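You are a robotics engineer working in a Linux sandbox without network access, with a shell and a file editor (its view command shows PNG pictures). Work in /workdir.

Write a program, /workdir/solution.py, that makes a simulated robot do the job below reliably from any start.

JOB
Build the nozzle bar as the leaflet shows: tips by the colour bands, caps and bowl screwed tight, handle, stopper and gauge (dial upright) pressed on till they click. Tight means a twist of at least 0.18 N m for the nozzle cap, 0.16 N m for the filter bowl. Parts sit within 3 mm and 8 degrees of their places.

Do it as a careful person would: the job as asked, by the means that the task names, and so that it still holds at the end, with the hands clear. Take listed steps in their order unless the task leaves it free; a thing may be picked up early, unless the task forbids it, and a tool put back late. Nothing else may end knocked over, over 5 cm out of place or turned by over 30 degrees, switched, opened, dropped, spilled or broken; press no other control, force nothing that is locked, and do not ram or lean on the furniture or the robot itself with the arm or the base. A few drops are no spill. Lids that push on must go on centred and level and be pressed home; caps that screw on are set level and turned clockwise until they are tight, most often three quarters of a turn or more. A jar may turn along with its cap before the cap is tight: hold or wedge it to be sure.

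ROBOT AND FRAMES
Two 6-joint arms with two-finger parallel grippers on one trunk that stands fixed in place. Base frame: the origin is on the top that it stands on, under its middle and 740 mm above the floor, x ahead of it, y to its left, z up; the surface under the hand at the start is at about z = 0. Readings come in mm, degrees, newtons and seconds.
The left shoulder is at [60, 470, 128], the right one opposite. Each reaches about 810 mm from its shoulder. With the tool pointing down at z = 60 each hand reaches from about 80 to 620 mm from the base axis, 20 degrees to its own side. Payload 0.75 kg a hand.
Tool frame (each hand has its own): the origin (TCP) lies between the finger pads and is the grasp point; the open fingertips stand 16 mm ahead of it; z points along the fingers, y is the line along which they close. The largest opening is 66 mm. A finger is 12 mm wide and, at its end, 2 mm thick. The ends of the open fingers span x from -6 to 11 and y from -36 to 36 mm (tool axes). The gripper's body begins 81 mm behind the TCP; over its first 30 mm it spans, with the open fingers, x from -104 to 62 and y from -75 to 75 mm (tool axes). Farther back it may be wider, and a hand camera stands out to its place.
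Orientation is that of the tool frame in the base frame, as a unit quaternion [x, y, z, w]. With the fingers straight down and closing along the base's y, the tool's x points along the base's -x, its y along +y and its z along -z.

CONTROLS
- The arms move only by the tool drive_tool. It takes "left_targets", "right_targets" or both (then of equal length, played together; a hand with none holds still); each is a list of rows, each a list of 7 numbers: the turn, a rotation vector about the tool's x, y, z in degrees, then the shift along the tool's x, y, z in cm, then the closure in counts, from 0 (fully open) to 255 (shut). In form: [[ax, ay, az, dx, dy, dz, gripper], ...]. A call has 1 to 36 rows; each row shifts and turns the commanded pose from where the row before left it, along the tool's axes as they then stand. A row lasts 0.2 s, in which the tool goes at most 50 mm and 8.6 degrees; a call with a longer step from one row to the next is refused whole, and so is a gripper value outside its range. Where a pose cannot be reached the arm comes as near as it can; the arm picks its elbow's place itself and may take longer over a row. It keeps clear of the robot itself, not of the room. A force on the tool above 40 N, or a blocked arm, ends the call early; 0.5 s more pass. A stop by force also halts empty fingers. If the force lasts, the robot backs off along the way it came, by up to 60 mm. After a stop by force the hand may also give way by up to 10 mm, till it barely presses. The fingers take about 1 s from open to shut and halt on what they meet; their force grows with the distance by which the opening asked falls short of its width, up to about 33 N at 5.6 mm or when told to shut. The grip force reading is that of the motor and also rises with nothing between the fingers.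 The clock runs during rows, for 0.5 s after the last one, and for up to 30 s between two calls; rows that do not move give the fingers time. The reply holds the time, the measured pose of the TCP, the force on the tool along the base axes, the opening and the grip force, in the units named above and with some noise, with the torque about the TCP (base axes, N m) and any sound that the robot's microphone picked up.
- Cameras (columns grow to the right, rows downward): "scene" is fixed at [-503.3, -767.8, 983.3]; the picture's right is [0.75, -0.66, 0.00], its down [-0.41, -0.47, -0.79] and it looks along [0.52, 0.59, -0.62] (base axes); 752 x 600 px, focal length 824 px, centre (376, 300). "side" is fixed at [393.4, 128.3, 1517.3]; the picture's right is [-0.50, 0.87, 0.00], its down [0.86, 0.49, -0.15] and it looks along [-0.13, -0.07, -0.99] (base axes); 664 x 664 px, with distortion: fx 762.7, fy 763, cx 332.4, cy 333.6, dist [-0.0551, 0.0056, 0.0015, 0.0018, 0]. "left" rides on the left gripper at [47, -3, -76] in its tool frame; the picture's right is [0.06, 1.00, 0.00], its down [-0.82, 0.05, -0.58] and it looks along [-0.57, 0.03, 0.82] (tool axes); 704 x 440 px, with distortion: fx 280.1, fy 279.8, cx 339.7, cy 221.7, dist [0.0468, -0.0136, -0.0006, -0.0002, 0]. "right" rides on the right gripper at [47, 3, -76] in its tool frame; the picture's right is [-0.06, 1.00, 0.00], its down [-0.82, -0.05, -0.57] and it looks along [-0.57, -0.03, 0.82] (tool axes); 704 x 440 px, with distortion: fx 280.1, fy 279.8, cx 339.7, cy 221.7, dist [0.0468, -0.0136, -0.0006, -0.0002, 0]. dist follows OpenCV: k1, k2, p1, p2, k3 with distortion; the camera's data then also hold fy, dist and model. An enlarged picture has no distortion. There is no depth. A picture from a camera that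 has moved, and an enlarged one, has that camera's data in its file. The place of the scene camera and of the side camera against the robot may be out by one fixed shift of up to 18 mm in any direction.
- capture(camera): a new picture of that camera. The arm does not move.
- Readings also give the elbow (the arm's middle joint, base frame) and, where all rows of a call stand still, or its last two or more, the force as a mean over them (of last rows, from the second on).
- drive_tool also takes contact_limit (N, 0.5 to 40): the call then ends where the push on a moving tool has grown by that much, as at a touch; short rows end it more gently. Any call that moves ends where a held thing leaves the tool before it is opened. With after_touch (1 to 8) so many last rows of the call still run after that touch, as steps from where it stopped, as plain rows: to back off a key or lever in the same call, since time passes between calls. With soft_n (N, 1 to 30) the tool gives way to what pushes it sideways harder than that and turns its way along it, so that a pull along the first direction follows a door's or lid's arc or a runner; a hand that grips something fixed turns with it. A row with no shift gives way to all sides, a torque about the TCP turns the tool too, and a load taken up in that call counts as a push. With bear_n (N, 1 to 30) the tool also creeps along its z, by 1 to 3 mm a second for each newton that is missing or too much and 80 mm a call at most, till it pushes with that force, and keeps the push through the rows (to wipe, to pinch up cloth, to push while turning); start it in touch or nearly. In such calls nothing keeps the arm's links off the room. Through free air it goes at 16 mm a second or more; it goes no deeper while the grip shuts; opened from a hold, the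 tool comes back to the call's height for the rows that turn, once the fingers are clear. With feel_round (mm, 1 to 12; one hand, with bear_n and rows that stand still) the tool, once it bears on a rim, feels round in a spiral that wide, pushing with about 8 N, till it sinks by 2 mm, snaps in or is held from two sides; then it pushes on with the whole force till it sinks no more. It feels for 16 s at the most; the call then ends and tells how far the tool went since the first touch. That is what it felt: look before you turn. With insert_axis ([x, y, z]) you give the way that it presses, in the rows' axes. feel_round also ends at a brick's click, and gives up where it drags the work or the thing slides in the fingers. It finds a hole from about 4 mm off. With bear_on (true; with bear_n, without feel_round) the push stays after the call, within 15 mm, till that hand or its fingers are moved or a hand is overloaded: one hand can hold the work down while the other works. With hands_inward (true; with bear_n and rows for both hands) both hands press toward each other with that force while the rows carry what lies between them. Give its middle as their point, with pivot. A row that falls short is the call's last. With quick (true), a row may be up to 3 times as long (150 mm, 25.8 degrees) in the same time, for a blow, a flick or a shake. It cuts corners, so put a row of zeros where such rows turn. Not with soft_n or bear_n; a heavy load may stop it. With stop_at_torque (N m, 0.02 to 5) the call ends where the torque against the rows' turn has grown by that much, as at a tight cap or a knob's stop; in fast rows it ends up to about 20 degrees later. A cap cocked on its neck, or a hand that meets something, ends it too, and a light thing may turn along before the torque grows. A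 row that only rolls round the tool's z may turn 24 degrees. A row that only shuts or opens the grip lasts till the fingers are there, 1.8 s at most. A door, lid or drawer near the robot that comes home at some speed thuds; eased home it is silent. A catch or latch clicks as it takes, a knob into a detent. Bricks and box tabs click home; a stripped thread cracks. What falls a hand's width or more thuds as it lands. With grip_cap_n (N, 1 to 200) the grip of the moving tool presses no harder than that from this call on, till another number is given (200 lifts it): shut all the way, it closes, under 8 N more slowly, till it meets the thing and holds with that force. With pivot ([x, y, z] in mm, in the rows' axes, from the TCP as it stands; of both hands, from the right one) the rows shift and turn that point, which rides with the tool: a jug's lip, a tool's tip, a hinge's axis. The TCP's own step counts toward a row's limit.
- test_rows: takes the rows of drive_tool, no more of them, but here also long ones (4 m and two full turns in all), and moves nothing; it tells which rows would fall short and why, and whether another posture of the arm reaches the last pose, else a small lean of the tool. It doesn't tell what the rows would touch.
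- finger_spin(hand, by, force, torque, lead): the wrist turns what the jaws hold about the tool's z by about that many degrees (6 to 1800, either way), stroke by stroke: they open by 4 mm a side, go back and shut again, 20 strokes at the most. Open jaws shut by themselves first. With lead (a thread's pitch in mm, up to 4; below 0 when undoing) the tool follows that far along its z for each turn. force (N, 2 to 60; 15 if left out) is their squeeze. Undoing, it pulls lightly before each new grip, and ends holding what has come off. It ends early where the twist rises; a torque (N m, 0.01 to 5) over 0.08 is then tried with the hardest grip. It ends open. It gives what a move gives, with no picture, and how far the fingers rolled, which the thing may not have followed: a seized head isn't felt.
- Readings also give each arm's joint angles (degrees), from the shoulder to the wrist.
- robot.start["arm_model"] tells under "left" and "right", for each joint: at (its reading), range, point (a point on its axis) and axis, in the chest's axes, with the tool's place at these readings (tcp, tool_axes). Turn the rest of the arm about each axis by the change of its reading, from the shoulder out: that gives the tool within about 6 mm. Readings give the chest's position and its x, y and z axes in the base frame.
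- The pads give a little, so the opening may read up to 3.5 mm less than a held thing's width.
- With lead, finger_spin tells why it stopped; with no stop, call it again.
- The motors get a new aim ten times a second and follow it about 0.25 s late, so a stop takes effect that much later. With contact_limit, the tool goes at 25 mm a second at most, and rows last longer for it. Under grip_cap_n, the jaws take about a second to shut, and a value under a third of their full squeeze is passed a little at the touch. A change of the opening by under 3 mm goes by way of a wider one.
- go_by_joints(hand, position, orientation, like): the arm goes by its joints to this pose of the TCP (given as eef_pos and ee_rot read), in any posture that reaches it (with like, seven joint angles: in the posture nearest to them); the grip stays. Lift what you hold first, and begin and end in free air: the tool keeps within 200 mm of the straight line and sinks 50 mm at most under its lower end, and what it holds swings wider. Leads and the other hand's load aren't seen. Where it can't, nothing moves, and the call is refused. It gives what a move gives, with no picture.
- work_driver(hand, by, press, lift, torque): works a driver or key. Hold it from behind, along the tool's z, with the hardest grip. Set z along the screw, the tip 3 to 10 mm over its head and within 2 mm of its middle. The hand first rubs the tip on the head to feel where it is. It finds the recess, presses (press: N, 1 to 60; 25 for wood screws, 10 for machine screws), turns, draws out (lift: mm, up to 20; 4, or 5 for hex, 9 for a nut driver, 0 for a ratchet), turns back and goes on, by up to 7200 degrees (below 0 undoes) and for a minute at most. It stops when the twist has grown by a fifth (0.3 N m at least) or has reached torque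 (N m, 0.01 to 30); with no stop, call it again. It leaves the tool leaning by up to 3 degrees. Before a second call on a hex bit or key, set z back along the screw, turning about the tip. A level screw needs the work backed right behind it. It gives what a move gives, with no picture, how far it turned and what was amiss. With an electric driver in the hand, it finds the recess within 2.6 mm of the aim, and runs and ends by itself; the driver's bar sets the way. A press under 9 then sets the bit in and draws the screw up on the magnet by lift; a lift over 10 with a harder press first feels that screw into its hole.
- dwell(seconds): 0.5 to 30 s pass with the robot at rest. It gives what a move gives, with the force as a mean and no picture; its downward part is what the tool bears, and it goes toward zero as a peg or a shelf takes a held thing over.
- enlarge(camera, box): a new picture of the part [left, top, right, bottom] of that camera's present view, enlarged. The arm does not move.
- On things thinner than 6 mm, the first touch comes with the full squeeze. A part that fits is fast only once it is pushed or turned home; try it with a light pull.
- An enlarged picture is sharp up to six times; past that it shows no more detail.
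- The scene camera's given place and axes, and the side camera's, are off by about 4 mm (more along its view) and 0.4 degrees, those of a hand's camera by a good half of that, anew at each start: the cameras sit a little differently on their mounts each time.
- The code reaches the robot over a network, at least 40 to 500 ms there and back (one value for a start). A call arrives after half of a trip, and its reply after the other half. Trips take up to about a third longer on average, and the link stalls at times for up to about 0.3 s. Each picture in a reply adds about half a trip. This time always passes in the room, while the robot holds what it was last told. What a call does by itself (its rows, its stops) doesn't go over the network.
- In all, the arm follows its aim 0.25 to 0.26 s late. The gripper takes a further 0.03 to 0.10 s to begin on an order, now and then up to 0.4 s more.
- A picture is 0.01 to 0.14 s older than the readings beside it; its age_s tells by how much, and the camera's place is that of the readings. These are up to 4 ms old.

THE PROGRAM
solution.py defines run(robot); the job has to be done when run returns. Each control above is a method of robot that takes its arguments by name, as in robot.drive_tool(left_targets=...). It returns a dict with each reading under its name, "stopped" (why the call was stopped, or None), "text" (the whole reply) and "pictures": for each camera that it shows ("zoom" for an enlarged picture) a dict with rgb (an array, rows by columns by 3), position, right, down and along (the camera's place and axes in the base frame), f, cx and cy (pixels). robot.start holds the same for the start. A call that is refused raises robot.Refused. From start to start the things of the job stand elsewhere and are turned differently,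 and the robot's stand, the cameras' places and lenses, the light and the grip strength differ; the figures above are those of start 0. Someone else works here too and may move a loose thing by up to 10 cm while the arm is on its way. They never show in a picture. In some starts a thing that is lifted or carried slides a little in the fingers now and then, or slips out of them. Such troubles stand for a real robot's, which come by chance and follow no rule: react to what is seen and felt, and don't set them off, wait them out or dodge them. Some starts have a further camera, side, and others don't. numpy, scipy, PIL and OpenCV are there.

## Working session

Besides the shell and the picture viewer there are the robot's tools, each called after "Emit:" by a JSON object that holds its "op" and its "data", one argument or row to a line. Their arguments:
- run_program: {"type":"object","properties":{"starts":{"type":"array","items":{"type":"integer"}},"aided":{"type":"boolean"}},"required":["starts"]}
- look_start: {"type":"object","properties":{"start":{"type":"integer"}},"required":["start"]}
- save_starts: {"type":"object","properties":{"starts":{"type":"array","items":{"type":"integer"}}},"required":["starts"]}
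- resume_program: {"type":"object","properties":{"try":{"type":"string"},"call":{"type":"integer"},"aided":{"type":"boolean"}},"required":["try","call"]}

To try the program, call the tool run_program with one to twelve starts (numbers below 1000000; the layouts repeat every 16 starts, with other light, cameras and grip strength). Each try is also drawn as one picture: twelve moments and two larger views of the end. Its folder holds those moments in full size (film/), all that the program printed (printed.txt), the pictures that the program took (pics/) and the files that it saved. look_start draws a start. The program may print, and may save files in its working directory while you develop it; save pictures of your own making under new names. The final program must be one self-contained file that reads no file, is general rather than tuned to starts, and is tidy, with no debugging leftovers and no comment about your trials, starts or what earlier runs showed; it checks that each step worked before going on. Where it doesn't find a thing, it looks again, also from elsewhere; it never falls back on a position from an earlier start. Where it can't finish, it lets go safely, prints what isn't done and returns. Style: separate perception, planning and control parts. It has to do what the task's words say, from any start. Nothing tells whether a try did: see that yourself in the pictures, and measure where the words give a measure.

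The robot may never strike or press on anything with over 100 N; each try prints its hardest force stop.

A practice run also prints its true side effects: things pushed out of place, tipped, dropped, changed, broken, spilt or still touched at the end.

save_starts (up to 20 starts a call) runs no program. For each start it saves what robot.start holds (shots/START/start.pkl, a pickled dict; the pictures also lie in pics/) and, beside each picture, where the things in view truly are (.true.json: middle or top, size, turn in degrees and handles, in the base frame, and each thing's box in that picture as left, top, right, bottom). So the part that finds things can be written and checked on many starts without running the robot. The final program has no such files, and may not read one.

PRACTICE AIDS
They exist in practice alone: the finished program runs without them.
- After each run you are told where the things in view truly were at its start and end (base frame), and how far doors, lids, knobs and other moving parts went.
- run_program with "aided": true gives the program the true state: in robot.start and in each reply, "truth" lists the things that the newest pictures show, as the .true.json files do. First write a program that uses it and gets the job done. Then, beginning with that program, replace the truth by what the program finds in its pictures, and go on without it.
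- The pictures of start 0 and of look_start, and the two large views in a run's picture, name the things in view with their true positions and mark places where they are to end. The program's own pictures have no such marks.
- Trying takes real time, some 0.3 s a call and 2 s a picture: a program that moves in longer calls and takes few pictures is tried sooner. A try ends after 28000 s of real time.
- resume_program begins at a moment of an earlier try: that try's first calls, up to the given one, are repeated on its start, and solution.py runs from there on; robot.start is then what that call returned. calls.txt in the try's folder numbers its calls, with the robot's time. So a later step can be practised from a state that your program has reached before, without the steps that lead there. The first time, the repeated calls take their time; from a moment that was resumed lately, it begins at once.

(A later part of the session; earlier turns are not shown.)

```bash
cd /workdir && cat src/65_planner*
```

```text
# ======================================================================================
# Planning: grasps, places and routes
# ======================================================================================

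PITCHES = np.array([0, 2, 4, 6, 9, 13, 18, 24, 31, 38, 45, 52]) * DEG
TURNS = np.arange(24) * 15 * DEG
DETOUR_COST = 7.0
CARRY_HEIGHTS = (75, 105, 135, 180, 240)

# Balls (x, y, z, radius) that cover the gripper's body, its camera and the wrist.
BODY_BALLS = np.array([*[(x, y, -97, 19) for x in (-18, 18) for y in (-60, -30, 0, 30, 60)],
                       *[(x, y, -98, 19) for x in (-88, -62, -40, 46) for y in (-14, 14)],
                       (55, 0, -92, 24), (-78, 0, -118, 28), (48, 0, -120, 26),
                       (0, 0, -135, 44), (0, 0, -170, 42), (0, 0, -200, 44)], float)


@functools.lru_cache(maxsize=64)
def empty_hand(opening):
    """Balls in the tool's axes that cover the hand."""
    sections = np.array([(z, *xs, *ys) for z, xs, ys in FINGER_BULK])[::-1]
    levels = [[np.interp(z, sections[:, 0], column) for column in sections.T] for z in np.linspace(16, -62, 9)]
    points = [(x, side * (opening / 2 + y), z) for z, x0, x1, *ys in levels
              for x in np.linspace(x0, x1, 4) for y in ys for side in (-1, 1)]
    return np.vstack([np.c_[points, np.zeros(len(points))], BODY_BALLS])


class Obstacles:
    def __init__(self, scene):
        self.scene = [(solid, inverse(T)) for solid, T in scene]
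        self.middles = np.array([carry(T, solid.middle) for solid, T in scene])
        self.reaches = np.array([solid.reach for solid, _ in scene])

    def gap(self, points, radii, enough=30.0):
        """The least gap between balls and these solids or the table."""
        least = min(enough, (points[:, 2] - radii).min())
        near = cdist(self.middles, points) - self.reaches[:, None] - radii < least
        for number in np.flatnonzero(near.any(1)):
            solid, T = self.scene[number]
            least = min(least, (solid.distance(carry(T, points[near[number]])) - radii[near[number]]).min())
        return least

    def hand_gap(self, tool, balls, enough=30.0):
        return self.gap(carry(tool, balls[:, :3]), balls[:, 3], enough)

    def arm_gap(self, arm, angles, balls):
        joints, _, tool = arm.linkage.frames(angles + arm.offsets)
        forearm = carry(arm.base, np.linspace(joints[2], joints[3], 7)[:-1])
        return min(self.hand_gap(arm.base @ tool, balls), self.gap(forearm, np.full(6, 40.0)))


def outward(arm, point):
    return unit((point - carry(arm.base, arm.linkage.shoulder)) * (1, 1, 0))


def within_reach(arm, tool):
    """The pose, leaned about its origin as little as brings it within the arm's reach; or None."""
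    hinge = np.cross(outward(arm, tool[:3, 3]), EZ)
    for lean in sorted(np.arange(-40, 41, 2) * DEG, key=abs):
        leaned = frame(tool[:3, 3], rot(hinge * lean) @ tool[:3, :3])
        if within_range(arm.angles_for(leaned)):
            return leaned
    return None


def joint_cost(arm, tool):
    """How awkward a pose is for an arm's joints; infinite if they can't take it with room to spare."""
    angles = arm.angles_for(tool)
    if not within_range(angles, np.array([5, 3, 0, 15, 4, 10]) * DEG) or arm.linkage.meets_itself(angles):
        return np.inf
    stretch = max(0, 1 - (angles[2] - JOINT_RANGE[2, 0]) / (25 * DEG))
    return stretch + 0.5 * abs(angles[3]) + 0.25 * abs(angles[5] - arm.angles[5])


def crowding(obstacles, tool, balls, ways_out):
    """How cramped a hand is at a pose and on its ways out; infinite if it doesn't fit."""
    if obstacles.hand_gap(tool, balls, 0) < -0.5:
        return np.inf
    gap = min(obstacles.hand_gap(pose, balls, 10) for pose in (lifted(tool, 8), *ways_out))
    return (10 - gap) ** 2 / 14 if gap > 0 else np.inf


def lean(hold):
    """The angle between the fingers and the way in which the held part goes on."""
    return angle_between(hold[:3, 2], -EZ)


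def between_fingers(hold, kind):
    """A part's pose in the tool's axes once the fingers have centred and squared it."""
    axis = hold[:3, 2]
    by_ends = abs(axis[1]) > 0.7
    pinch = kind.middle if by_ends else kind.pinch * EZ
    R = swing(axis, axis * ((0, 1, 0) if by_ends else (1, 0, 1))) @ hold[:3, :3]
    return frame(carry(hold, pinch) * (1, 0, 1) - R @ pinch, R)


def way_cost(arms, start, end):
    """A rough cost of taking a part from one point to another: high if no one arm reaches both."""
    spans = [[np.linalg.norm((point - arm.linkage.shoulder)[:2]) for point in (start, end)] for arm in arms]
    return min(DETOUR_COST, *(max(first - 550, 0) / 25 + max(last - 550, 0) / 20 for first, last in spans)
               ) + np.linalg.norm(end - start) / 500


@dataclass
class Grasp:
    """A way to grip a part: its pose in the tool's axes, its width, and the opening to come with."""
    arm: "Arm"
    hold: np.ndarray
    width: float
    opening: float
    cost: float

    def tool(self, pose):
        return pose @ inverse(self.hold)


@dataclass
class Placing:
    """A pose to bring a held part to: in its socket, or else on the table."""
    pose: np.ndarray
    in_socket: bool
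    cost: float


def closing_lines(arm, part):
    """The directions along which the fingers can close on a part, with its width, a cost, and the
    point between the fingers."""
    kind, R = part.kind, part.pose[:3, :3]
    if kind is HANDLE:
        lines = [(R @ rot(EZ * turn * DEG) @ (way * EX), kind.width, abs(turn) / 15)
                 for turn in (0, -12, 12) for way in (-1, 1)] + [(way * R[:, 1], HANDLE_SPAN, 2) for way in (-1, 1)]
    else:
        level = abs(R[2, 2]) > np.cos(12 * DEG)
        first = unit(np.cross(R[:, 2], outward(arm, part.middle) if level else EZ))
        lines = [(rot(R[:, 2] * turn) @ first, kind.width, 0) for turn in TURNS]
    lines = [(*line, carry(part.pose, kind.pinch * EZ)) for line in lines]
    lines += [(way * R[:, 2], kind.height, 3, part.middle) for way in (-1, 1)]
    return [(line, width, cost + 4 * abs(line[2]), pinch) for line, width, cost, pinch in lines if abs(line[2]) < 0.55]


class Planner:
    def __init__(self, world, arms):
        self.world, self.arms = world, arms
        self.failures = []  # arms and poses of the tool at which a grip went wrong

    def obstacles(self, without=None):
        return Obstacles(self.world.solids(without))

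    # ----- gripping

    def mistrust(self, arm, tool):
        return sum(6 for other, failed in self.failures if other is arm
                   and np.linalg.norm(change(failed, tool) * (1, 1, 1, 50, 50, 50)) < 30)

    def grasps(self, part, obstacles, pitches=PITCHES):
        """For each arm and each lean of the fingers, the best ways to grip a part; cheapest first."""
        kind, found = part.kind, {}
        for arm in self.arms:
            for (closing, width, cost, pinch), pitch in itertools.product(closing_lines(arm, part),
                                                                          np.unique(np.r_[-pitches, pitches])):
                along = rot(closing * pitch) @ unit(closing * closing[2] - EZ)
                R = np.c_[np.cross(closing, along), closing, along]
                tool = frame(pinch - R @ kind.pad, R)
                hold = inverse(tool) @ part.pose
                key = (arm.hand, width, round(np.arctan2(hold[0, 2], -hold[2, 2]) / DEG),
                       round(heading(hold[1, :3]) / DEG) if kind.turns else 0)
                cost += lean(hold) / (12 * DEG) + abs(pitch) / (30 * DEG) + joint_cost(arm, tool) + self.mistrust(arm, tool)
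                if kind in TIPS.values() and lean(hold) > 100 * DEG:
                    continue
                for spare, extra in ((15, 0), (8, 1.5)):
                    if cost + extra < (found[key].cost if key in found else np.inf):
                        opening = min(width + spare, FULL_OPENING)
                        total = cost + extra + crowding(obstacles, tool, empty_hand(opening),
                                                        (backed(tool, 22), backed(tool, 50)))
                        if total < (found[key].cost if key in found else np.inf):
                            found[key] = Grasp(arm, hold, width, opening, total)
        return sorted(found.values(), key=lambda grasp: grasp.cost)

    # ----- placing

    def best_turn(self, grasp, kind, pose, turns, rise, obstacles):
        """Of these turns about a part's axis, given with a cost, the best one to bring it to a pose."""
        balls, best = empty_hand(min(grasp.width + 8, FULL_OPENING)), (np.inf, None)
        for turn, extra in turns:
            turned = pose @ frame(R=rot(EZ * turn))
            tool = grasp.tool(turned)
            cost = extra + (np.pi - tilt(tool)) / (30 * DEG)
            if cost < best[0]:
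                cost += max(joint_cost(grasp.arm, tool), joint_cost(grasp.arm, lifted(tool, rise)))
            if cost < best[0]:
                cost += crowding(obstacles, lifted(tool, 2), balls, (lifted(tool, rise + 15), backed(tool, 35)))
            if cost < best[0]:
                best = (cost, turned)
        return best

    def free_turns(self, grasp, pose):
        """All turns about a part's axis, counted from one at which the fingers close level and across the arm."""
        across = np.cross(pose[:3, 2], outward(grasp.arm, pose[:3, 3]) if abs(pose[2, 2]) > 0.9 else EZ)
        return heading(across @ pose[:3, :3]) - heading(grasp.hold[1, :3]) + TURNS

    def seating(self, grasp, step, obstacles, turn_known=True):
        """The best way to bring a held part to its socket; a wrong way round costs another grip."""
        kind = step.kind
        pose = self.world.bar @ frame((0, step.y, step.rest))
        if lean(grasp.hold) > 75 * DEG:
            return None
        keyed = kind.turns and turn_known
        turns = [(2 * np.pi * k / kind.turns, 0) for k in range(kind.turns if keyed else 0)]
        turns += [(turn, 5 if keyed else 0.7 * abs(np.sin(turn + heading(grasp.hold[1, :3]) - np.pi / 2)))
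                  for turn in self.free_turns(grasp, pose)]
        cost, pose = self.best_turn(grasp, kind, pose, turns, step.entry + 4 - step.rest, obstacles)
        cost += max(lean(grasp.hold) / (10 * DEG) - 2, 0) ** 2
        return Placing(pose, True, cost) if cost < np.inf else None

    def direct(self, part, step, obstacles, seatings, pitches=PITCHES):
        """The cheapest grasp that takes a part straight to its socket, and the cost in all."""
        best = (np.inf, None)
        for grasp in self.grasps(part, obstacles, pitches):
            if grasp.cost < best[0]:
                key = (grasp.arm.hand, grasp.width, *np.round(grasp.hold[:3, 2 - 2 * bool(part.kind.turns):3], 2).ravel())
                if key not in seatings:
                    seatings[key] = self.seating(grasp, step, obstacles, part.turn_known)
                if seatings[key] and grasp.cost + seatings[key].cost < best[0]:
                    best = (grasp.cost + seatings[key].cost, grasp)
        return best

    def roomy_spots(self, kind, obstacles):
        """Free spots on the table: some that both arms reach, and one that is handy for each."""
        points = grid(np.arange(110, 470, 20), np.arange(-300, 301, 20), [0])
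        room = np.min([solid.distance(carry(T, points + 10 * EZ)) for solid, T in obstacles.scene], 0) - kind.reach
        spans = np.array([np.linalg.norm((points - carry(arm.base, arm.linkage.shoulder))[:, :2], axis=1)
                          for arm in self.arms])
        cramped = np.where(room > 14, np.maximum(60 - room, 0) / 12, np.inf)
        cramped += np.maximum(170 - np.linalg.norm(points, axis=1), 0) / 20
        spots = []
        for span, count in ((spans.max(0), 4), *((span, 1) for span in spans)):
            cost = cramped + ((span - 380) / 110) ** 2
            for _ in range(count):
                spots.append(points[cost.argmin()])
                cost[np.linalg.norm(points - spots[-1], axis=1) < 45] = np.inf
        return spots

    def stopovers(self, step, obstacles):
        """Poses on the table from which a part can go to its socket, with what that costs: first
        standing ones, then lying ones."""
        kind, seatings = step.kind, {}
        spots = self.roomy_spots(kind, obstacles)
        for tilt_deg, turns, pitches in ((0, TURNS[:12:3] if kind is HANDLE else [0], PITCHES[[0, 2, 4, 6]]),
                                         (kind.tilts[1], TURNS[::2], PITCHES[6:])):
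            poses = [frame(spot) @ kind.resting(tilt_deg, turn) for spot in spots for turn in turns]
            costs = [self.direct(Part(kind, pose), step, obstacles, seatings, pitches)[0] for pose in poses]
            yield sorted(((cost, pose) for cost, pose in zip(costs, poses) if cost < np.inf), key=lambda s: s[0])

    def setting_down(self, grasp, kind, stopovers, obstacles):
        """The best of these stopovers to bring a held part to."""
        best = None
        for onward, pose in stopovers:
            if best and onward + DETOUR_COST >= best.cost:
                break
            turns = (0, np.pi) if kind is HANDLE else self.free_turns(grasp, pose)
            cost, pose = self.best_turn(grasp, kind, pose, [(turn, 0) for turn in turns], 15, obstacles)
            if cost + onward + DETOUR_COST < (best.cost if best else np.inf):
                best = Placing(pose, False, cost + onward + DETOUR_COST)
        return best

    def choose_grasp(self, part, step):
        """The grasp with which a part's way to its socket begins, or None."""
        obstacles = self.obstacles(part)
        cost, best = self.direct(part, step, obstacles, {})
        if cost > DETOUR_COST + 3:
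            grasps = self.grasps(part, obstacles)
            for stopovers in self.stopovers(step, obstacles) if grasps else ():
                for grasp in grasps:
                    if stopovers and grasp.cost + DETOUR_COST + stopovers[0][0] < cost:
                        placing = self.setting_down(grasp, part.kind, stopovers, obstacles)
                        if placing and grasp.cost + placing.cost < cost:
                            cost, best = grasp.cost + placing.cost, grasp
                if best:
                    break
        return best

    def choose_placing(self, grasp, step, turn_known, socket=True):
        """Where to take a part that is in the hand, or None."""
        obstacles = self.obstacles()
        best = self.seating(grasp, step, obstacles, turn_known) if socket else None
        if not best or best.cost > DETOUR_COST + 3:
            for stopovers in self.stopovers(step, obstacles):
                options = [best, self.setting_down(grasp, step.kind, stopovers, obstacles)]
                best = min(filter(None, options), key=lambda placing: placing.cost, default=None)
                if best:
                    break
        return best

    def stroke(self, arm, part, opening):
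        """The least and the most roll of the longest stroke with which a hand can turn a part."""
        obstacles, balls, ends = self.obstacles(part), empty_hand(opening), []
        for way in (-1, 1):
            turn = 0
            while (abs(arm.roll + turn + way * 10 * DEG) < 160 * DEG
                   and obstacles.hand_gap(arm.tool @ frame(R=rot(EZ * (turn + way * 10 * DEG))), balls) > 3):
                turn += way * 10 * DEG
            ends.append(arm.roll + turn)
        length = min(ends[1] - ends[0], 150 * DEG)
        least = np.clip(arm.roll - length / 2, ends[0], ends[1] - length)
        return least, least + length

    # ----- looking and travelling

    def vantage(self, point, distance, arms=None, away_from=None):
        """An arm and a pose from which its camera sees a point, by choice from another side."""
        obstacles, balls, best = self.obstacles(), empty_hand(FULL_OPENING), (np.inf, None, None)
        scene = self.world.solids(loose=False)
        for arm, turn, slant in itertools.product(arms or self.arms, TURNS[::2], (0, 15, 30, 45)):
            hinge = np.cross(outward(arm, point), EZ)
            R = rot(hinge * slant * DEG) @ rot(EZ * turn) @ np.diag([-1, 1, -1])
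            tool = frame(point - R @ (20 - 0.25 * distance, 0, distance), R)
            sight = point - carry(tool, arm.mount[:3, 3])
            cost = slant / 15 + joint_cost(arm, tool) + (0 if away_from is None else 6 * unit(sight) @ away_from)
            if cost < best[0] and obstacles.hand_gap(tool, balls) > 24:
                cost += 3 * (cast(scene, point - sight, unit(sight)[None])[0][0] < np.linalg.norm(sight) - 30)
                best = min(best, (cost, arm, tool), key=lambda option: option[0])
        return best[1:]

    def route(self, arm, goal, load=None):
        """A path to a pose: up, over and down, no higher than it needs to be; or None."""
        obstacles, balls = self.obstacles(), empty_hand(round(arm.opening))
        if load:
            balls = np.vstack([balls, np.c_[carry(load.pose, load.kind.corners), 0 * load.kind.corners[:, 0]]])
        ends = (arm.tool, goal)
        bottoms = [(carry(T, balls[:, :3])[:, 2] - balls[:, 3]).min() for T in ends]
        wanted = min(obstacles.hand_gap(T, balls, 14) for T in ends) - 3
        best = (-np.inf, None)
        for height, tucked in itertools.product(CARRY_HEIGHTS, (False, True)):
            up, over = (within_reach(arm, lifted(T, max(height - bottom, 0))) for T, bottom in zip(ends, bottoms))
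            if up is None or over is None:
                continue
            corners = [arm.angles_for(up), arm.angles_for(over)]
            if tucked:
                middle = arm.pose((corners[0] + corners[1]) / 2)
                span = np.linalg.norm((middle[:3, 3] - carry(arm.base, arm.linkage.shoulder))[:2])
                middle = within_reach(arm, frame(outward(arm, middle[:3, 3]) * (330 - span)) @ middle)
                if middle is None:
                    continue
                corners.insert(1, arm.angles_for(middle))
            sweep = [angles for a, b in zip(corners, corners[1:])
                     for angles in np.linspace(a, b, int(np.abs(b - a).max() / (3 * DEG)) + 2)[1:]]
            climb, descent = arm.line(up), arm.line(goal, over)
            lowest = min((carry(arm.pose(angles), balls[:, :3])[:, 2] - balls[:, 3]).min() for angles in sweep)
            short = np.linalg.norm(change(up, over) * (1, 1, 1, 60, 60, 60)) < 30
            spare = min(min(obstacles.arm_gap(arm, angles, balls) for angles in sweep) - (wanted if short else 16),
                        min(obstacles.arm_gap(arm, angles, balls) for angles in (climb + descent)[::2]) - wanted,
                        lowest - 65)
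            if spare > best[0]:
                best = (spare, climb + sweep + descent)
            if spare >= 0:
                break
        return best[1] if best[0] > -10 else None
```

```bash
cd /workdir && cat src/70_arm* src/75_crew* src/78_turner*
```

```text
# ======================================================================================
# Control: one arm and its camera
# ======================================================================================

class Setback(Exception):
    """Something didn't go as planned; the step is begun again from what is seen then."""


# How far each joint may hang in its gears.
GEAR_PLAY = np.array([0.3, 0.2, 0.2, 0.3, 0.3, 0.4]) * DEG
FULL_GRIP = 200


def closure_for(opening):
    return int(round(255 * (1 - np.clip(opening / FULL_OPENING, 0, 1))))


class Arm:
    """An arm with what is known of its true place: the base's pose in the world, an offset for each
    joint's reading, and the camera's mount. Its paths are lists of joint readings."""

    def __init__(self, robot, hand):
        self.robot, self.hand = robot, hand
        start = robot.start
        shoulder = np.add(start["chest position"], start["arm_model"][hand]["point"][1])
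        self.linkage = Linkage(shoulder.round(), hand == "left")
        self.base, self.offsets = np.eye(4), np.zeros(6)
        self.doubt = np.diag(np.r_[np.diag(spread((15, 15, 2), (0.1, 0.1, 1))),
                                   (np.array([1.5, 1.5, 1.5, 3, 3, 3]) * DEG) ** 2])
        self.trail, self.closure, self.sounds = np.zeros(6), 0, ""
        self.note(start)
        self.lens = View(start["pictures"][hand])
        self.mount = inverse(self.linkage.pose(self.angles)) @ self.lens.camera

    def note(self, reply):
        """Takes in a reply's readings; the tool's pose sharpens those of the joints."""
        self.reply = reply
        angles = np.delete(self.read("joint angles"), 2) * DEG
        told = frame(self.read("eef_pos"), Rotation.from_quat(self.read("ee_rot")).as_matrix())
        slopes, weights = self.linkage.jacobian(angles), np.linalg.inv(spread(0.1, 0.04))
        self.angles = angles + np.linalg.solve(slopes.T @ weights @ slopes + np.eye(6) / (0.03 * DEG) ** 2,
                                               slopes.T @ weights @ change(self.linkage.pose(angles), told))
        self.opening = float(self.read("opening"))
        self.sounds += "".join(line for line in reply.get("text", "").splitlines() if line.startswith("heard"))
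        return reply

    def read(self, name):
        return np.array(self.reply[f"{self.hand}_{name}"], float)

    # ----- where it is

    def pose(self, angles):
        return self.base @ self.linkage.pose(angles + self.offsets)

    def angles_for(self, tool):
        return self.linkage.angles(inverse(self.base) @ tool) - self.offsets

    @property
    def tool(self):
        return self.pose(self.angles)

    @property
    def camera(self):
        return self.tool @ self.mount

    def slopes(self, thing):
        """How a thing's pose, as the camera sees it, changes with the base's pose and the offsets."""
        joints = adjoint(inverse(thing) @ self.tool) @ self.linkage.jacobian(self.angles + self.offsets)
        return -np.c_[adjoint(inverse(thing) @ self.base), joints]

    def looseness(self, thing):
        """The covariance of a thing's pose in the camera's axes that no calibration removes."""
        joints = self.slopes(thing)[:, 6:] * GEAR_PLAY
        lever = adjoint(inverse(thing) @ self.camera)
        return joints @ joints.T + lever @ spread(0.5, 0.25) @ lever.T

    def uncertainty(self, thing):
        slopes = self.slopes(thing)
        return slopes @ self.doubt @ slopes.T + self.looseness(thing)

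    def calibrate(self, thing, found):
        """Learns from a fit of a thing whose pose in the world is known."""
        slopes = self.slopes(thing)
        noise = self.looseness(thing) + found.covariance
        gain = self.doubt @ slopes.T @ np.linalg.inv(slopes @ self.doubt @ slopes.T + noise)
        step = gain @ change(thing, found.pose)
        self.base, self.offsets = self.base @ nudge(step[:6]), self.offsets + step[6:]
        self.doubt = self.doubt - gain @ slopes @ self.doubt

    # ----- looking

    def view(self, picture):
        view = View(picture, self.lens.table)
        view.camera, view.riders = self.camera, placed(finger_solids(self.opening, *FINGER_BULK), inverse(self.mount))
        return view

    def picture(self):
        self.lens = self.view(self.robot.capture(camera=self.hand)["pictures"][self.hand])
        return self.lens

    def close_up(self, points, zoom=2.0):
        """An enlarged picture about the middle of some points in the world."""
        self.lens.camera = self.camera
        pixels = self.lens.pixels(points)
        half = self.lens.size / zoom / 2
        middle = np.clip((pixels.min(0) + pixels.max(0)) / 2, half, self.lens.size - half)
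        reply = self.robot.enlarge(camera=self.hand, box=[int(v) for v in (*middle - half, *middle + half)])
        return self.view(reply["pictures"]["zoom"])

    def find_mount(self):
        """Measures where the camera sits on the hand, from a picture of the fingers."""
        self.open_to(30)
        view = self.close_up([carry(self.tool, (4, 0, 8))], 3)
        view.riders = []
        found = fit(view, finger_solids(self.opening, *FINGER_OUTLINE), self.tool, spread(2.5, 0.2))
        if found.score > 0.1:
            self.mount[:3, 3] = carry(inverse(found.pose), view.eye)
        self.open_to(FULL_OPENING)

    # ----- moving

    def call(self, control, **arguments):
        try:
            return self.note(control(**arguments))
        except self.robot.Refused as refusal:
            raise Setback(str(refusal)) from refusal

    def drive(self, rows, **options):
        return self.call(self.robot.drive_tool, **{f"{self.hand}_targets": rows}, **options)

    def rest(self, count):
        return [[0, 0, 0, 0, 0, 0, self.closure]] * count

    def rows(self, path, stride):
        """Rows along a path that lead each joint by its friction, and the lead they end with."""
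        corners = np.array([self.angles, *path])
        lengths = [max(np.linalg.norm(step[:3]) / stride, np.linalg.norm(step[3:]) / (stride * 0.17 * DEG), 1e-6)
                   for step in (change(self.linkage.pose(a), self.linkage.pose(b)) for a, b in zip(corners, path))]
        marks = np.r_[0, np.cumsum(lengths)]
        count = max(int(np.ceil(marks[-1])), 1) + (2 if marks[-1] > 2 else 0)
        pace = np.cumsum(np.minimum(np.minimum(np.arange(1, count + 1), np.arange(count, 0, -1)), 3))
        way = np.array([np.interp(pace / pace[-1] * marks[-1], marks, joint) for joint in corners.T]).T
        rows, trail, last, friction = [], self.trail, self.angles, self.linkage.friction(path[-1])
        command = self.linkage.pose(last + trail)
        for angles in way:
            moving = np.abs(angles - last) > 0.15 * friction
            trail, last = np.where(moving, np.sign(angles - last) * friction, trail), np.where(moving, angles, last)
            step = change(command, self.linkage.pose(last + trail))
            command = command @ nudge(step)
            rows.append([*map(float, step[3:] / DEG), *map(float, step[:3] / 10), self.closure])
        return rows, trail

    def follow(self, path, stride=35.0, **options):
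        """Goes along a path, at most a stride in a row; tells why it was stopped, if it was."""
        rows, trail = self.rows(path, stride)
        short = np.abs(path[-1] - self.angles).max() < 2 * DEG
        rows += self.rest(1)
        for first in range(0, len(rows), 36):
            stopped = self.drive(rows[first:first + 36], **options)["stopped"]
            if stopped:
                self.trail = np.zeros(6)
                return stopped
        friction = self.linkage.friction(self.angles)
        self.trail = np.clip(trail + path[-1] - self.angles, -friction, friction) if short else trail
        return None

    def line(self, goal, start=None):
        """The straight path to a pose."""
        start = self.tool if start is None else start
        step = change(start, goal)
        count = int(np.linalg.norm(step[:3]) / 8 + np.linalg.norm(step[3:]) / (3 * DEG)) + 1
        return [self.angles_for(blend(start, goal, (k + 1) / count)) for k in range(count)]

    def glide(self, goal, stride):
        """Goes straight to a pose, leaning the tool if it is out of reach otherwise."""
        goal = within_reach(self, goal)
        if goal is None:
            raise Setback("a pose is out of reach")
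        return self.follow(self.line(goal), stride)

    def swing_to(self, goal):
        """Goes to a pose by the joints, high over the table."""
        self.follow(np.linspace(self.angles, self.angles_for(goal), 8)[1:])

    def miss(self, goal, point):
        return carry(goal, point) - carry(self.tool, point)

    def trim(self, goal, point, upward):
        """Moves a point of the tool to its goal by few joints: sideways by the wrist, upward by the shoulder."""
        tool, joints = self.tool, [1, 3, 4, 5] if upward else [3, 4, 5]
        slopes = adjoint(frame(R=tool[:3, :3]) @ frame(-np.asarray(point))) @ self.linkage.jacobian(
            self.angles + self.offsets)[:, joints]
        wanted = np.r_[self.miss(goal, point), rotvec(goal[:3, :3] @ tool[:3, :3].T)]
        weights, angles = np.array([1, 1, upward, 5, 5, 5]), self.angles.copy()
        angles[joints] += np.linalg.lstsq(slopes * weights[:, None], wanted * weights, rcond=None)[0]
        return self.follow([angles], 10.0)

    def settle(self, goal, point=(0, 0, 0), sideways=0.7, upward=1.5):
        """Brings a point of the tool to where it lies at the goal, against the joints' friction."""
        for _ in range(6):
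            miss = self.miss(goal, point)
            askew = np.linalg.norm(change(self.tool, goal)[3:])
            if np.hypot(*miss[:2]) > 3.5 or abs(miss[2]) > 6 or askew > 2 * DEG:
                stopped = self.follow(self.line(goal), 12.0)
            elif np.hypot(*miss[:2]) > sideways or abs(miss[2]) > upward:
                stopped = self.trim(goal, point, abs(miss[2]) > upward)
            else:
                return
            if stopped:
                raise Setback(stopped)

    def shift(self, way, count, **options):
        """Shifts the command by a vector of the world, whether or not the tool can follow."""
        step = way @ self.tool[:3, :3] / count / 10
        return self.drive([[0, 0, 0, *map(float, step), self.closure]] * count + self.rest(2), **options)["stopped"]

    def feel_in(self, way):
        """Presses a held part on its socket's rim and feels round for the hole."""
        self.drive(self.rest(3), bear_n=4, feel_round=4, insert_axis=[float(v) for v in way @ self.tool[:3, :3]])
        self.trail = np.zeros(6)

    @property
    def roll(self):
        """The last joint's angle, counted about the tool's z."""
        return self.angles[5] * self.linkage.signs[5]

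    @property
    def twist(self):
        """The torque with which the hand turns about the tool's z."""
        return -self.read("wrist_torque") @ self.tool[:3, 2]

    def roll_by(self, angle, opening, pitch=0.0, **options):
        """Sets the fingers, then rolls the tool along a thread of this pitch; tells how far it went."""
        count, before = int(abs(angle) / (22 * DEG)) + 1, self.roll
        first, self.closure = closure_for(opening) != self.closure, closure_for(opening)
        row = [0, 0, float(angle / count / DEG), 0, 0, float(pitch * angle / count / (20 * np.pi)), self.closure]
        if self.drive(self.rest(first) + [row] * count + self.rest(1), **options)["stopped"]:
            self.trail = np.zeros(6)
        return self.roll - before

    def open_to(self, width):
        if closure_for(width) != self.closure:
            self.closure = closure_for(width)
            self.drive(self.rest(1), grip_cap_n=FULL_GRIP)

    def grip(self):
        self.closure = 255
        self.drive(self.rest(2), grip_cap_n=FULL_GRIP)


# ======================================================================================
# Control: getting about and looking about
# ======================================================================================

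def side_of(arm):
    return 1 if arm.hand == "left" else -1


def own_side(arm, x, y, z, turn_deg=0):
    """A pose with the fingers straight down, given for the left arm and mirrored for the right."""
    return frame((x, y * side_of(arm), z), rot(EZ * turn_deg * DEG * side_of(arm)) @ np.diag([-1, 1, -1]))


def parking(arm):
    return own_side(arm, 290, 440, 260)


class Crew:
    """Both arms with what they know of the table: they get about and look about, one at a time."""

    def __init__(self, robot):
        self.robot = robot
        self.arms = [Arm(robot, hand) for hand in ("left", "right")]
        self.cameras = [name for name in ("scene", "side") if name in robot.start["pictures"]]
        self.world = self.planner = None

    # ----- getting about

    def travel(self, arm, goal, load=None):
        for other in self.arms:
            if other is not arm:
                self.park(other)
        self.move(arm, goal, load)

    def park(self, arm):
        if np.linalg.norm(arm.miss(parking(arm), (0, 0, 0))) > 60:
            self.move(arm, parking(arm))

    def move(self, arm, goal, load=None):
        goal = within_reach(arm, goal)
        path = None if goal is None else self.planner.route(arm, goal, load)
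        if path is None:
            raise Setback("no clear way for the arm")
        stopped = arm.follow(path)
        if stopped:
            raise Setback(stopped)

    # ----- the survey

    def fixed_views(self):
        return [View(self.robot.capture(camera=name)["pictures"][name]) for name in self.cameras]

    def survey(self):
        """Finds the bar, the rack and the leaflet, and calibrates both arms on the bar."""
        for arm in self.arms:
            arm.swing_to(parking(arm))
            arm.find_mount()
        views = self.fixed_views()
        guess = spot_bar(views)
        views += [self.first_sight(arm, guess) for arm in self.arms]
        world = self.world
        world.rack, world.leaflet = self.along_bar(spot_rack(views)), spot_leaflet(views)
        views = []
        for arm in self.arms:
            for y, z, turn in ((110, 170, -60), (200, 160, 90)):
                self.travel(arm, world.bar @ own_side(arm, -20, y, z, turn))
                views.append(self.calibrated_picture(arm))
        world.set_bands(band_colours(views, world.bar))
        bar = placed(world.bar_model, world.bar)
        world.base = blend(*(arm.base for arm in self.arms), 0.5)
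        world.rack = fit_level(views, RACK, self.along_bar(spot_rack(views)), 5, 1, bar)
        world.leaflet = fit_level(views, LEAFLET, world.leaflet, 15, 4, bar)
        for view in views:
            world.take_stock(view)

    def along_bar(self, pose):
        """The pose, turned so that its y points the same way as the bar's."""
        return pose @ frame(R=rot(EZ * np.pi * (pose[:3, 1] @ self.world.bar[:3, 1] < 0)))

    def first_sight(self, arm, guess):
        """Looks for the bar from high up, near a guess and anywhere else, and calibrates on it."""
        for x, y, turn in ((220, 200, -10), (160, 300, -35), (300, 330, -60)):
            arm.swing_to(own_side(arm, x, y, 250, turn))
            view = arm.picture()
            fits = []
            for pose in [self.world.bar] if self.world else (guess, spot_bar([view])):
                bands = self.world.bands if self.world else band_colours([view], pose)
                fits.append(fit(view, bar_solids(bands), pose, arm.uncertainty(pose), passes=4))
            found = max(fits, key=lambda option: option.score * min(option.count, 300))
            if found.score > 0.25:
                if not self.world:
                    if np.linalg.norm(found.pose[:3, 3] - guess[:3, 3]) > 70:
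                        guess = frame((*found.pose[:2, 3], 0), rot(EZ * heading(found.pose[:3, 0])))
                    self.world = World(guess, band_colours([view], found.pose))
                    self.planner = Planner(self.world, self.arms)
                arm.calibrate(self.world.bar, found)
                view.camera = arm.camera
                arm.swing_to(parking(arm))
                return view
        raise Setback("the bar can't be found")

    def calibrated_picture(self, arm):
        """A wide picture; if it shows enough of the bar, the arm is calibrated on it."""
        view = arm.picture()
        found = self.world.fit_bar(view, arm.uncertainty(self.world.bar))
        if found.score > 0.3 and found.count > 150:
            arm.calibrate(self.world.bar, found)
            view.camera = arm.camera
        return view

    # ----- finding parts

    def look_at(self, point, distance, away_from=None):
        """Takes stock about a point, if an arm can look there."""
        arm, tool = self.planner.vantage(np.asarray(point, float), distance, away_from=away_from)
        if arm:
            self.travel(arm, tool)
            arm.open_to(FULL_OPENING)
            self.world.take_stock(self.calibrated_picture(arm))

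    def search(self, enough, near=None, thorough=False):
        """Looks over the table until enough is found; a thorough search looks closer, from two sides."""
        xs, ys = (60, 200, 340, 480, 620), np.arange(540, -541, -180)
        if not thorough:
            xs, ys = (130, 330, 530), (470, 200, -200, -470)
        points = [np.array([x, y, 0.0]) for number, y in enumerate(ys) for x in xs[::1 if number % 2 else -1]]
        if near is not None:
            points.sort(key=lambda point: np.linalg.norm(point - near))
        obstacles = Obstacles(self.world.furniture)
        for away_from in (EX, -EX) if thorough else (None,):
            for point in points:
                if enough():
                    return
                if obstacles.gap(np.array([point + 20 * EZ]), np.zeros(1)) > -15:
                    with contextlib.suppress(Setback):
                        self.look_at(point, 150 if thorough else 200, away_from)

    def examine(self, arm, part):
        """Looks closely at a part that is expected under the hand; what is found takes its place."""
        world = self.world
        view = arm.close_up([part.middle])
        if world.in_pocket(part) and pocket_is_filled(view, world.rack, world.solids(part)) is not False:
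            return part
        world.forget(part)
        kinds = [kind for kind in KINDS if kind.paint == part.kind.paint]
        found = recognise(view, view.pixels(part.middle), kinds, world.solids(), world.rack, choices=4)
        if found:
            read_dial(view, found)
            world.loose.append(found)
        else:
            world.mirages.append(part)
        return found

    def pinpoint(self, arm, part):
        """The pose of a part just under the fingers, as this arm sees it."""
        world = self.world
        view = arm.close_up([part.middle])
        if world.in_pocket(part):
            return fit(view, RACK, world.rack, arm.uncertainty(world.rack), part.solids).pose @ STOPPER_POCKET
        found = refit(view, part, world.solids(part))
        if found.score < 0.15 or np.linalg.norm(carry(found.pose, part.kind.middle) - part.middle) > 8:
            raise Setback(f"the {part.kind.name} has moved")
        return found.pose


# ======================================================================================
# Control: screwing
# ======================================================================================

THREAD_PITCH = 2.0
TIGHT_TWIST, LEAST_TWIST = 0.27, 0.2  # N m beyond the wrist's friction: aimed at, and accepted if the pads slip
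CLUTCH = 640.0  # width times squeeze, in N mm, at which the pads slip before a thread is strained


class Turner:
    """Turns a part on its thread in strokes between two rolls of the wrist, and counts the angle."""

    def __init__(self, arm, width, stroke, wound):
        self.arm, self.width, self.wound = arm, width, wound
        self.first, self.last = stroke
        self.drags = [0.09]

    def go_back(self, roll):
        self.arm.roll_by(roll - self.arm.roll, self.width + 9, grip_cap_n=FULL_GRIP)

    def turn(self, angle, **options):
        self.wound += self.arm.roll_by(angle, 0, THREAD_PITCH, **options)
        if self.arm.opening < self.width - 7:
            raise Setback("the fingers have lost the part")

    @property
    def twist(self):
        return self.arm.twist - np.median(self.drags)

    def undo(self):
        while self.wound > -np.pi:
            self.go_back(self.last)
            self.turn(self.first - self.last)
            if self.arm.reply["stopped"]:
                raise Setback("the part won't come undone")
        self.wound = 0

    def screw_on(self, most):
        """Runs the part on with a light grip and tightens it where it resists; tells whether it is tight."""
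        for _ in range(int(most / (self.last - self.first)) + 1):
            self.go_back(self.first)
            self.turn(self.last - self.first, grip_cap_n=CLUTCH / self.width, stop_at_torque=0.1)
            if not self.arm.reply["stopped"] and self.twist < 0.12:
                self.drags.append(self.arm.twist)
            elif self.tighten():
                return True
        return False

    def tighten(self):
        self.go_back(self.first)
        twists = []
        while len(twists) < 28 and self.arm.roll < self.last:
            self.turn(2.5 * DEG)
            twists.append(self.twist)
            if len(twists) > 1 and np.mean(twists[-2:]) > TIGHT_TWIST:
                return True
            if len(twists) > 9 and np.mean(twists[-4:]) < 0.06:
                return False
        return np.mean(twists[-6:]) > LEAST_TWIST
```

```bash
cd /workdir && cat src/80_fitter* src/90_job*
```

```text
# ======================================================================================
# Control: handling the parts
# ======================================================================================

@dataclass(eq=False)
class Step:
    """A part to go into a socket at y along the bar. The heights are those of its foot: where it
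    meets the socket, where it comes to rest by itself and where it is home."""
    name: str
    kind: Kind
    y: float
    entry: float
    rest: float
    home: float
    finish: str = ""
    covers: "Step" = None
    part: Part = None
    done: bool = False
    last_seen: np.ndarray = None
    tries: int = 0
    wound: float = 0.0  # the angle by which its part has been screwed on


class Fitter:
    def __init__(self, crew):
        self.crew, self.world, self.planner = crew, crew.world, crew.planner
        self.grasp = self.load = None

    @property
    def held(self):
        return Part(self.load.kind, self.grasp.arm.tool @ self.grasp.hold, dial_read=self.load.dial_read)

    # ----- picking up

    def approach(self, part, plan):
        """Goes over a part and looks at it, until the grasp that the plan gives fits what is seen."""
        seen_by = None
        for _ in range(4):
            grasp = plan(part)
            if grasp:
                arm, hover = grasp.arm, backed(grasp.tool(part.pose), 50)
                offset = change(arm.tool, hover)
                if arm is seen_by and np.linalg.norm(offset[:3]) < 25 and np.linalg.norm(offset[3:]) < 25 * DEG:
                    return part, grasp
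            elif seen_by:
                break
            else:
                arm, hover = self.planner.vantage(part.middle, 75)
                if not arm:
                    break
            self.crew.travel(arm, hover)
            arm.open_to(FULL_OPENING if not grasp else max(grasp.opening, 40))
            kind, seen_by = part.kind, arm
            part = self.look_again(arm, part)
            if not part or part.kind is not kind:
                raise Setback(f"the {kind.name} isn't where it was")
        self.world.forget(part)
        raise Setback(f"no way to grip the {part.kind.name}")

    def look_again(self, arm, part):
        if part in self.world.fitted:
            return part
        self.world.take_stock(arm.picture())
        near = [other for other in self.world.loose if other.kind.paint == part.kind.paint
                and np.linalg.norm(other.middle - part.middle) < 25]
        return self.crew.examine(arm, near[0] if near else part)

    def close_in(self, part, grasp):
        """From over a part, brings the open fingers round it and shuts them; tells where it is."""
        arm, kind = grasp.arm, part.kind
        arm.open_to(grasp.opening)
        arm.glide(backed(grasp.tool(part.pose), 24), 14.0)
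        pose = self.crew.pinpoint(arm, part)
        pose = upright(pose) if part in self.world.fitted else pose
        goal = grasp.tool(pose)
        arm.settle(backed(goal, 20), kind.pad, sideways=1.5, upward=5)
        for _ in range(2):
            if arm.miss(goal, kind.pad)[2] < -4:
                arm.follow(arm.line(goal), 8.0)
        if arm.miss(goal, kind.pad)[2] >= -4:
            arm.settle(goal, kind.pad, sideways=1.3, upward=1.3)
            arm.grip()
            if grasp.width - 4.5 < arm.opening < grasp.width + 2:
                grasp.hold = between_fingers(inverse(arm.tool) @ pose, kind)
                return Part(kind, pose, dial_read=part.dial_read)
        self.planner.failures.append((arm, goal))
        arm.open_to(grasp.opening)
        raise Setback(f"the fingers haven't got the {kind.name} as they should")

    def pick(self, part, step):
        step.last_seen = part.middle
        part, grasp = self.approach(part, lambda part: self.planner.choose_grasp(part, step))
        gripped = self.close_in(part, grasp)
        self.world.forget(part)
        self.grasp, self.load, step.part = grasp, gripped, None
        grasp.arm.glide(lifted(grasp.arm.tool, 40), 12.0)
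        self.check_grip()
        self.see_load(grasp.arm.close_up([self.held.middle]))

    @property
    def has_load(self):
        return bool(self.load) and self.grasp.arm.opening > self.grasp.width - 7

    def check_grip(self):
        if not self.has_load:
            raise Setback(f"the {self.load.kind.name} has slipped from the fingers")

    def see_load(self, view):
        """Measures how the part sits in the fingers; it may have slid."""
        held, tool = self.held, self.grasp.arm.tool
        axes = tool @ frame(held.kind.pad)
        fits = [fit(view, held.kind.solids, held.pose, spread_at(held.pose, axes, shift, turn), self.world.solids(),
                    slack=held.kind.slack)
                for shift, turn in (((1, 0.5, 1.2), (0.7, 1.2, 3)), ((3, 0.7, 5), (1.5, 10, 10)))]
        found = fits[1] if fits[1].score > 1.15 * fits[0].score + 0.03 else fits[0]
        self.load.pose = found.pose
        read_dial(view, self.load)
        self.grasp.hold = inverse(tool) @ self.load.pose

    # ----- putting down

    def carry_to(self, pose):
        self.crew.travel(self.grasp.arm, self.grasp.tool(pose), Part(self.load.kind, self.grasp.hold))
        self.check_grip()

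    def release(self):
        """Opens the fingers and backs off; tells where the part was let go."""
        arm, part = self.grasp.arm, self.held
        self.grasp = self.load = None
        arm.open_to(arm.opening + 11)
        self.back_off(arm)
        return part

    def back_off(self, arm):
        arm.glide(backed(arm.tool, 38), 12.0)

    def set_down(self, pose):
        arm = self.grasp.arm
        self.carry_to(lifted(pose, 25))
        view = arm.picture()
        self.see_load(arm.close_up([self.held.middle]))
        view.riders += placed(self.load.kind.solids, inverse(arm.mount) @ self.grasp.hold)
        self.world.take_stock(view)
        middle = carry(pose, self.load.kind.middle)
        if any(np.linalg.norm(part.middle - middle) < part.kind.reach + self.load.kind.reach + 5
               for part in self.world.loose):
            return False
        arm.settle(self.grasp.tool(lifted(pose, 6)), self.grasp.hold[:3, 3], sideways=3, upward=3)
        arm.glide(self.grasp.tool(lifted(pose, -3.5)), 3.0)
        self.check_grip()
        part = self.release()
        self.world.loose.append(Part(part.kind, pose))
        return True

    def sight_socket(self, step):
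        """Measures the held part and the bar in one picture; tells the bar's pose."""
        arm = self.grasp.arm
        view = arm.close_up([self.held.middle, carry(self.world.bar, (0, step.y, step.entry - 15))])
        self.see_load(view)
        found = self.world.fit_bar(view, arm.uncertainty(self.world.bar), self.held.solids)
        if found.score < 0.12:
            raise Setback("the socket can't be made out")
        return found.pose

    def insert(self, step, pose):
        """Aims the held part at its socket by sight and lowers it in; tells whether it went in."""
        arm = self.grasp.arm
        turn = (inverse(self.world.bar) @ pose)[:3, :3]

        def goal(height):
            return self.grasp.tool(bar @ frame((0, step.y, height), turn))

        def foot():
            return (inverse(bar) @ self.held.pose)[2, 3]

        def lower(height):
            arm.follow(arm.line(frame(bar[:3, 2] * (height - foot())) @ arm.tool), 4.0)
            self.check_grip()

        def lower_past(height, rim):
            lower(height)
            if foot() > rim and lean(self.grasp.hold) < 26 * DEG:
                arm.feel_in(-bar[:3, 2])
                lower(height)
            return foot() < rim

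        self.carry_to(lifted(pose, step.entry + 18 - step.rest))
        for _ in range(2):
            bar = self.sight_socket(step)
            if not within_range(arm.angles_for(goal(step.entry + 4)), -5 * DEG):
                return False
            arm.settle(goal(step.entry + 4), self.grasp.hold[:3, 3], sideways=0.6, upward=2.5)
        self.check_grip()
        if lower_past(step.entry - 8, step.entry - 3.2):
            lower_past(step.rest - 2, step.rest + 3 if step.finish == "screw" else np.inf)
            bar = self.sight_socket(step)
            axis = inverse(bar) @ self.held.pose
            offset = carry(axis, (0, 0, step.entry - foot()))[:2] - (0, step.y)
            if foot() < 0.45 * step.entry + 0.55 * step.rest and np.linalg.norm(offset) < 3.5:
                return True
        arm.follow(arm.line(lifted(arm.tool, step.entry + 14 - foot())), 8.0)
        return False

    def press(self, arm):
        """Pushes down till something clicks or the force is high, and eases off; tells whether it clicked."""
        pushed = 0
        while "snap" not in arm.sounds and arm.read("contact_force")[2] < 30 and pushed < 50:
            if arm.shift(-4 * EZ, 2):
                return "snap" in arm.sounds
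            pushed += 4
        if pushed:
            arm.shift(0.85 * pushed * EZ, 4)
        return "snap" in arm.sounds

    def deliver(self, step, socket=True):
        """Takes the held part to its socket, or to where it can be gripped better."""
        arm = self.grasp.arm
        for _ in range(4):
            placing = self.planner.choose_placing(self.grasp, step, self.load.turn_known, socket)
            arm.sounds = ""
            if not placing:
                break
            if not placing.in_socket:
                if self.set_down(placing.pose):
                    return
            elif self.insert(step, placing.pose):
                ready = step.finish == "press" and is_turned_right(self.held, self.world.bar)
                clicked = ready and lean(self.grasp.hold) < 15 * DEG and self.press(arm)
                self.inspect(arm, step, self.release())
                step.done = clicked if step.finish else self.is_home(step)
                return
        raise Setback(f"the {step.kind.name} doesn't go in")

    def inspect(self, arm, step, part):
        """Sees how a part that was let go sits in its socket, and notes that."""
        world, kind = self.world, step.kind
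        world.forget(step.part)
        step.part, step.last_seen = None, part.middle
        view = arm.close_up([part.middle])
        bar = world.fit_bar(view, arm.uncertainty(world.bar), part.solids).pose
        view.camera = world.bar @ inverse(bar) @ view.camera
        pose = world.bar @ inverse(bar) @ part.pose
        seated = world.bar @ frame((0, step.y, step.rest), rot(EZ * heading((inverse(world.bar) @ pose)[:3, 0])))
        found = max((fit(view, kind.solids, guess, spread_at(guess, guess @ frame((0, 0, step.entry - step.rest)),
                                                             (0.7, 0.7, 3), (turn, turn, 5)), world.solids(), slack=kind.slack)
                     for guess, turn in ((seated, 1), (pose, 3))), key=lambda option: option.score)
        if found.score < 0.12:
            raise Setback(f"the {kind.name} isn't in its socket")
        step.part = Part(kind, found.pose)
        read_dial(view, step.part)
        world.fitted.append(step.part)

    def revisit(self, step, part):
        """Looks whether a part is in its step's socket, and notes what is seen."""
        arm, tool = self.planner.vantage(carry(self.world.bar, (0, step.y, step.rest + step.kind.height)), 45)
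        if arm:
            self.crew.travel(arm, tool)
            arm.open_to(FULL_OPENING)
            step.done = False
            self.inspect(arm, step, part)
            step.done = not step.finish and self.is_home(step)

    def is_home(self, step):
        pose = inverse(self.world.bar) @ step.part.pose
        return pose[2, 3] < step.home + 2.5 and tilt(pose) < 6 * DEG

    # ----- making fast

    def grip_seated(self, step):
        def plan(part):
            grasps = self.planner.grasps(part, self.planner.obstacles(part), PITCHES[:4])
            return min(grasps, key=lambda grasp: grasp.cost + lean(grasp.hold) / DEG, default=None)

        step.part.pose = upright(step.part.pose)
        part, grasp = self.approach(step.part, plan)
        return self.close_in(part, grasp), grasp

    def screw(self, step):
        """Screws a part on till it is tight; what an earlier try has wound on is undone first."""
        part, grasp = self.grip_seated(step)
        arm, due = grasp.arm, (step.rest - step.home) / THREAD_PITCH * 2 * np.pi
        stroke = self.planner.stroke(arm, step.part, min(grasp.width + 9, FULL_OPENING))
        if stroke[1] - stroke[0] < 30 * DEG:
            self.planner.failures.append((arm, arm.tool))
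            raise Setback(f"no room to turn the {step.kind.name}")
        turner = Turner(arm, grasp.width, stroke, step.wound)
        try:
            if step.wound:
                turner.undo()
            tight = turner.screw_on(1.5 * due)
        finally:
            step.wound = turner.wound
            arm.open_to(grasp.opening)
        self.back_off(arm)
        self.inspect(arm, step, Part(part.kind, lifted(part.pose, step.home - part.pose[2, 3])))
        step.done = tight and step.wound > 0.6 * due and self.is_home(step)
        if not step.done:
            raise Setback(f"the {step.kind.name} isn't tight and home yet")

    def press_home(self, step):
        part, grasp = self.grip_seated(step)
        grasp.arm.sounds = ""
        clicked = self.press(grasp.arm)
        self.grasp, self.load = grasp, part
        self.inspect(grasp.arm, step, self.release())
        if not clicked:
            raise Setback(f"the {step.kind.name} hasn't clicked")
        step.done = True


# ======================================================================================
# The job
# ======================================================================================

MOST_TRIES = 21


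def job_steps(bands):
    """The leaflet's steps in their order."""
    necks = list(enumerate(NECK_YS, 1))
    strainers = [Step(f"strainer {n}", STRAINER, y, NECK_TOP, 54, 54) for n, y in necks]
    tips = [Step(f"{band} tip {n}", TIPS[band], y, 86, 80, 80, covers=under)
            for (n, y), band, under in zip(necks, bands, strainers)]
    caps = [Step(f"nozzle cap {n}", CAP, y, 105, 74, 68, "screw", under) for (n, y), under in zip(necks, tips)]
    screen = Step("filter screen", SCREEN, FILTER_Y, FILTER_TOP, 56, 56)
    return [strainers, tips, caps, [screen], [Step("filter bowl", BOWL, FILTER_Y, 114, 63.5, 58, "screw", screen)],
            [Step("valve handle", HANDLE, STEM_Y, STEM_TOP, 67, 65, "press")],
            [Step("stopper", STOPPER, STOPPER_Y, PORT_TOP, 56, 54.5, "press")],
            [Step("pressure gauge", GAUGE, GAUGE_Y, PORT_TOP, 56, 54.5, "press")]]


class Job:
    def __init__(self, robot):
        self.crew = Crew(robot)
        self.crew.survey()
        self.world, self.fitter = self.crew.world, Fitter(self.crew)
        self.stages = job_steps(self.world.bands)
        self.steps = list(itertools.chain(*self.stages))

    def stock(self, kind):
        return [part for part in self.world.loose if part.kind is kind]

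    def all_found(self):
        wanted = [step.kind for step in self.steps if not step.part]
        return all(len(self.stock(kind)) >= wanted.count(kind) for kind in wanted)

    def next_step(self):
        for stage in self.stages:
            due = [step for step in stage if not step.done and step.tries < MOST_TRIES
                   and (not step.covers or step.covers.done)]
            if due:
                return due[0]
        return None

    def part_for(self, step):
        """Of the parts that would do, the one that leaves the shortest ways for all like steps."""
        for thorough in (False, True):
            if not self.stock(step.kind):
                self.crew.search(lambda: self.stock(step.kind), step.last_seen, thorough)
        parts = self.stock(step.kind)
        if not parts:
            step.tries += MOST_TRIES // 3
            self.world.mirages.clear()
            raise Setback(f"no {step.kind.name} is to be found")
        steps = [step] + [other for other in self.steps if other.kind is step.kind and not other.part and other is not step]
        costs = np.array([[way_cost(self.crew.arms, part.middle, carry(self.world.bar, (0, other.y, 0)))
                           + DETOUR_COST * (not stands(part)) for part in parts] for other in steps])
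        costs[0] -= 1000
        return parts[linear_sum_assignment(costs)[1][0]]

    def advance(self, step):
        fitter = self.fitter
        if step.part and step.finish == "screw":
            fitter.screw(step)
        elif step.part and step.finish == "press" and is_turned_right(step.part, self.world.bar):
            fitter.press_home(step)
        else:
            fitter.pick(step.part or self.part_for(step), step)
            fitter.deliver(step)

    def recover(self, step):
        """Puts down what is still held, frees the hands, and looks where a part was lost."""
        fitter, lost = self.fitter, None
        for _ in range(2):
            if fitter.has_load:
                with contextlib.suppress(Setback):
                    fitter.deliver(step, socket=False)
        with contextlib.suppress(Setback):
            if fitter.load:
                lost = fitter.held
                step.last_seen = lost.middle
                fitter.release()
        for arm in self.crew.arms:
            with contextlib.suppress(Setback):
                if arm.tool[2, 3] < 130:
                    arm.open_to(max(arm.opening + 9, 30))
                    fitter.back_off(arm)
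        if step.last_seen is not None and not step.part:
            for other in self.exposed_near(step.last_seen):
                with contextlib.suppress(Setback):
                    if other.part or other is step and lost:
                        fitter.revisit(other, other.part or lost)
            with contextlib.suppress(Setback):
                self.crew.look_at(step.last_seen * (1, 1, 0), 170)

    def exposed_near(self, point):
        """The steps near a point whose parts would be neither fast nor covered."""
        return [step for step in self.steps if not (step.finish and step.done)
                and not any(other.covers is step and other.part for other in self.steps)
                and np.linalg.norm((carry(self.world.bar, (0, step.y, 0)) - point)[:2]) < 45]

    def work(self):
        while step := self.next_step():
            step.tries += 1
            try:
                self.advance(step)
            except Setback as setback:
                print(f"{step.name}: {setback}")
                self.recover(step)
        for arm in self.crew.arms:
            with contextlib.suppress(Setback):
                self.crew.park(arm)


def run(robot):
    try:
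        job = Job(robot)
    except Setback as setback:
        print(f"Nothing is done: {setback}")
        return
    job.crew.search(job.all_found)
    job.work()
    undone = [step.name for step in job.steps if not step.done]
    print("Not done: " + ", ".join(undone) if undone else "The nozzle bar is built.")
```

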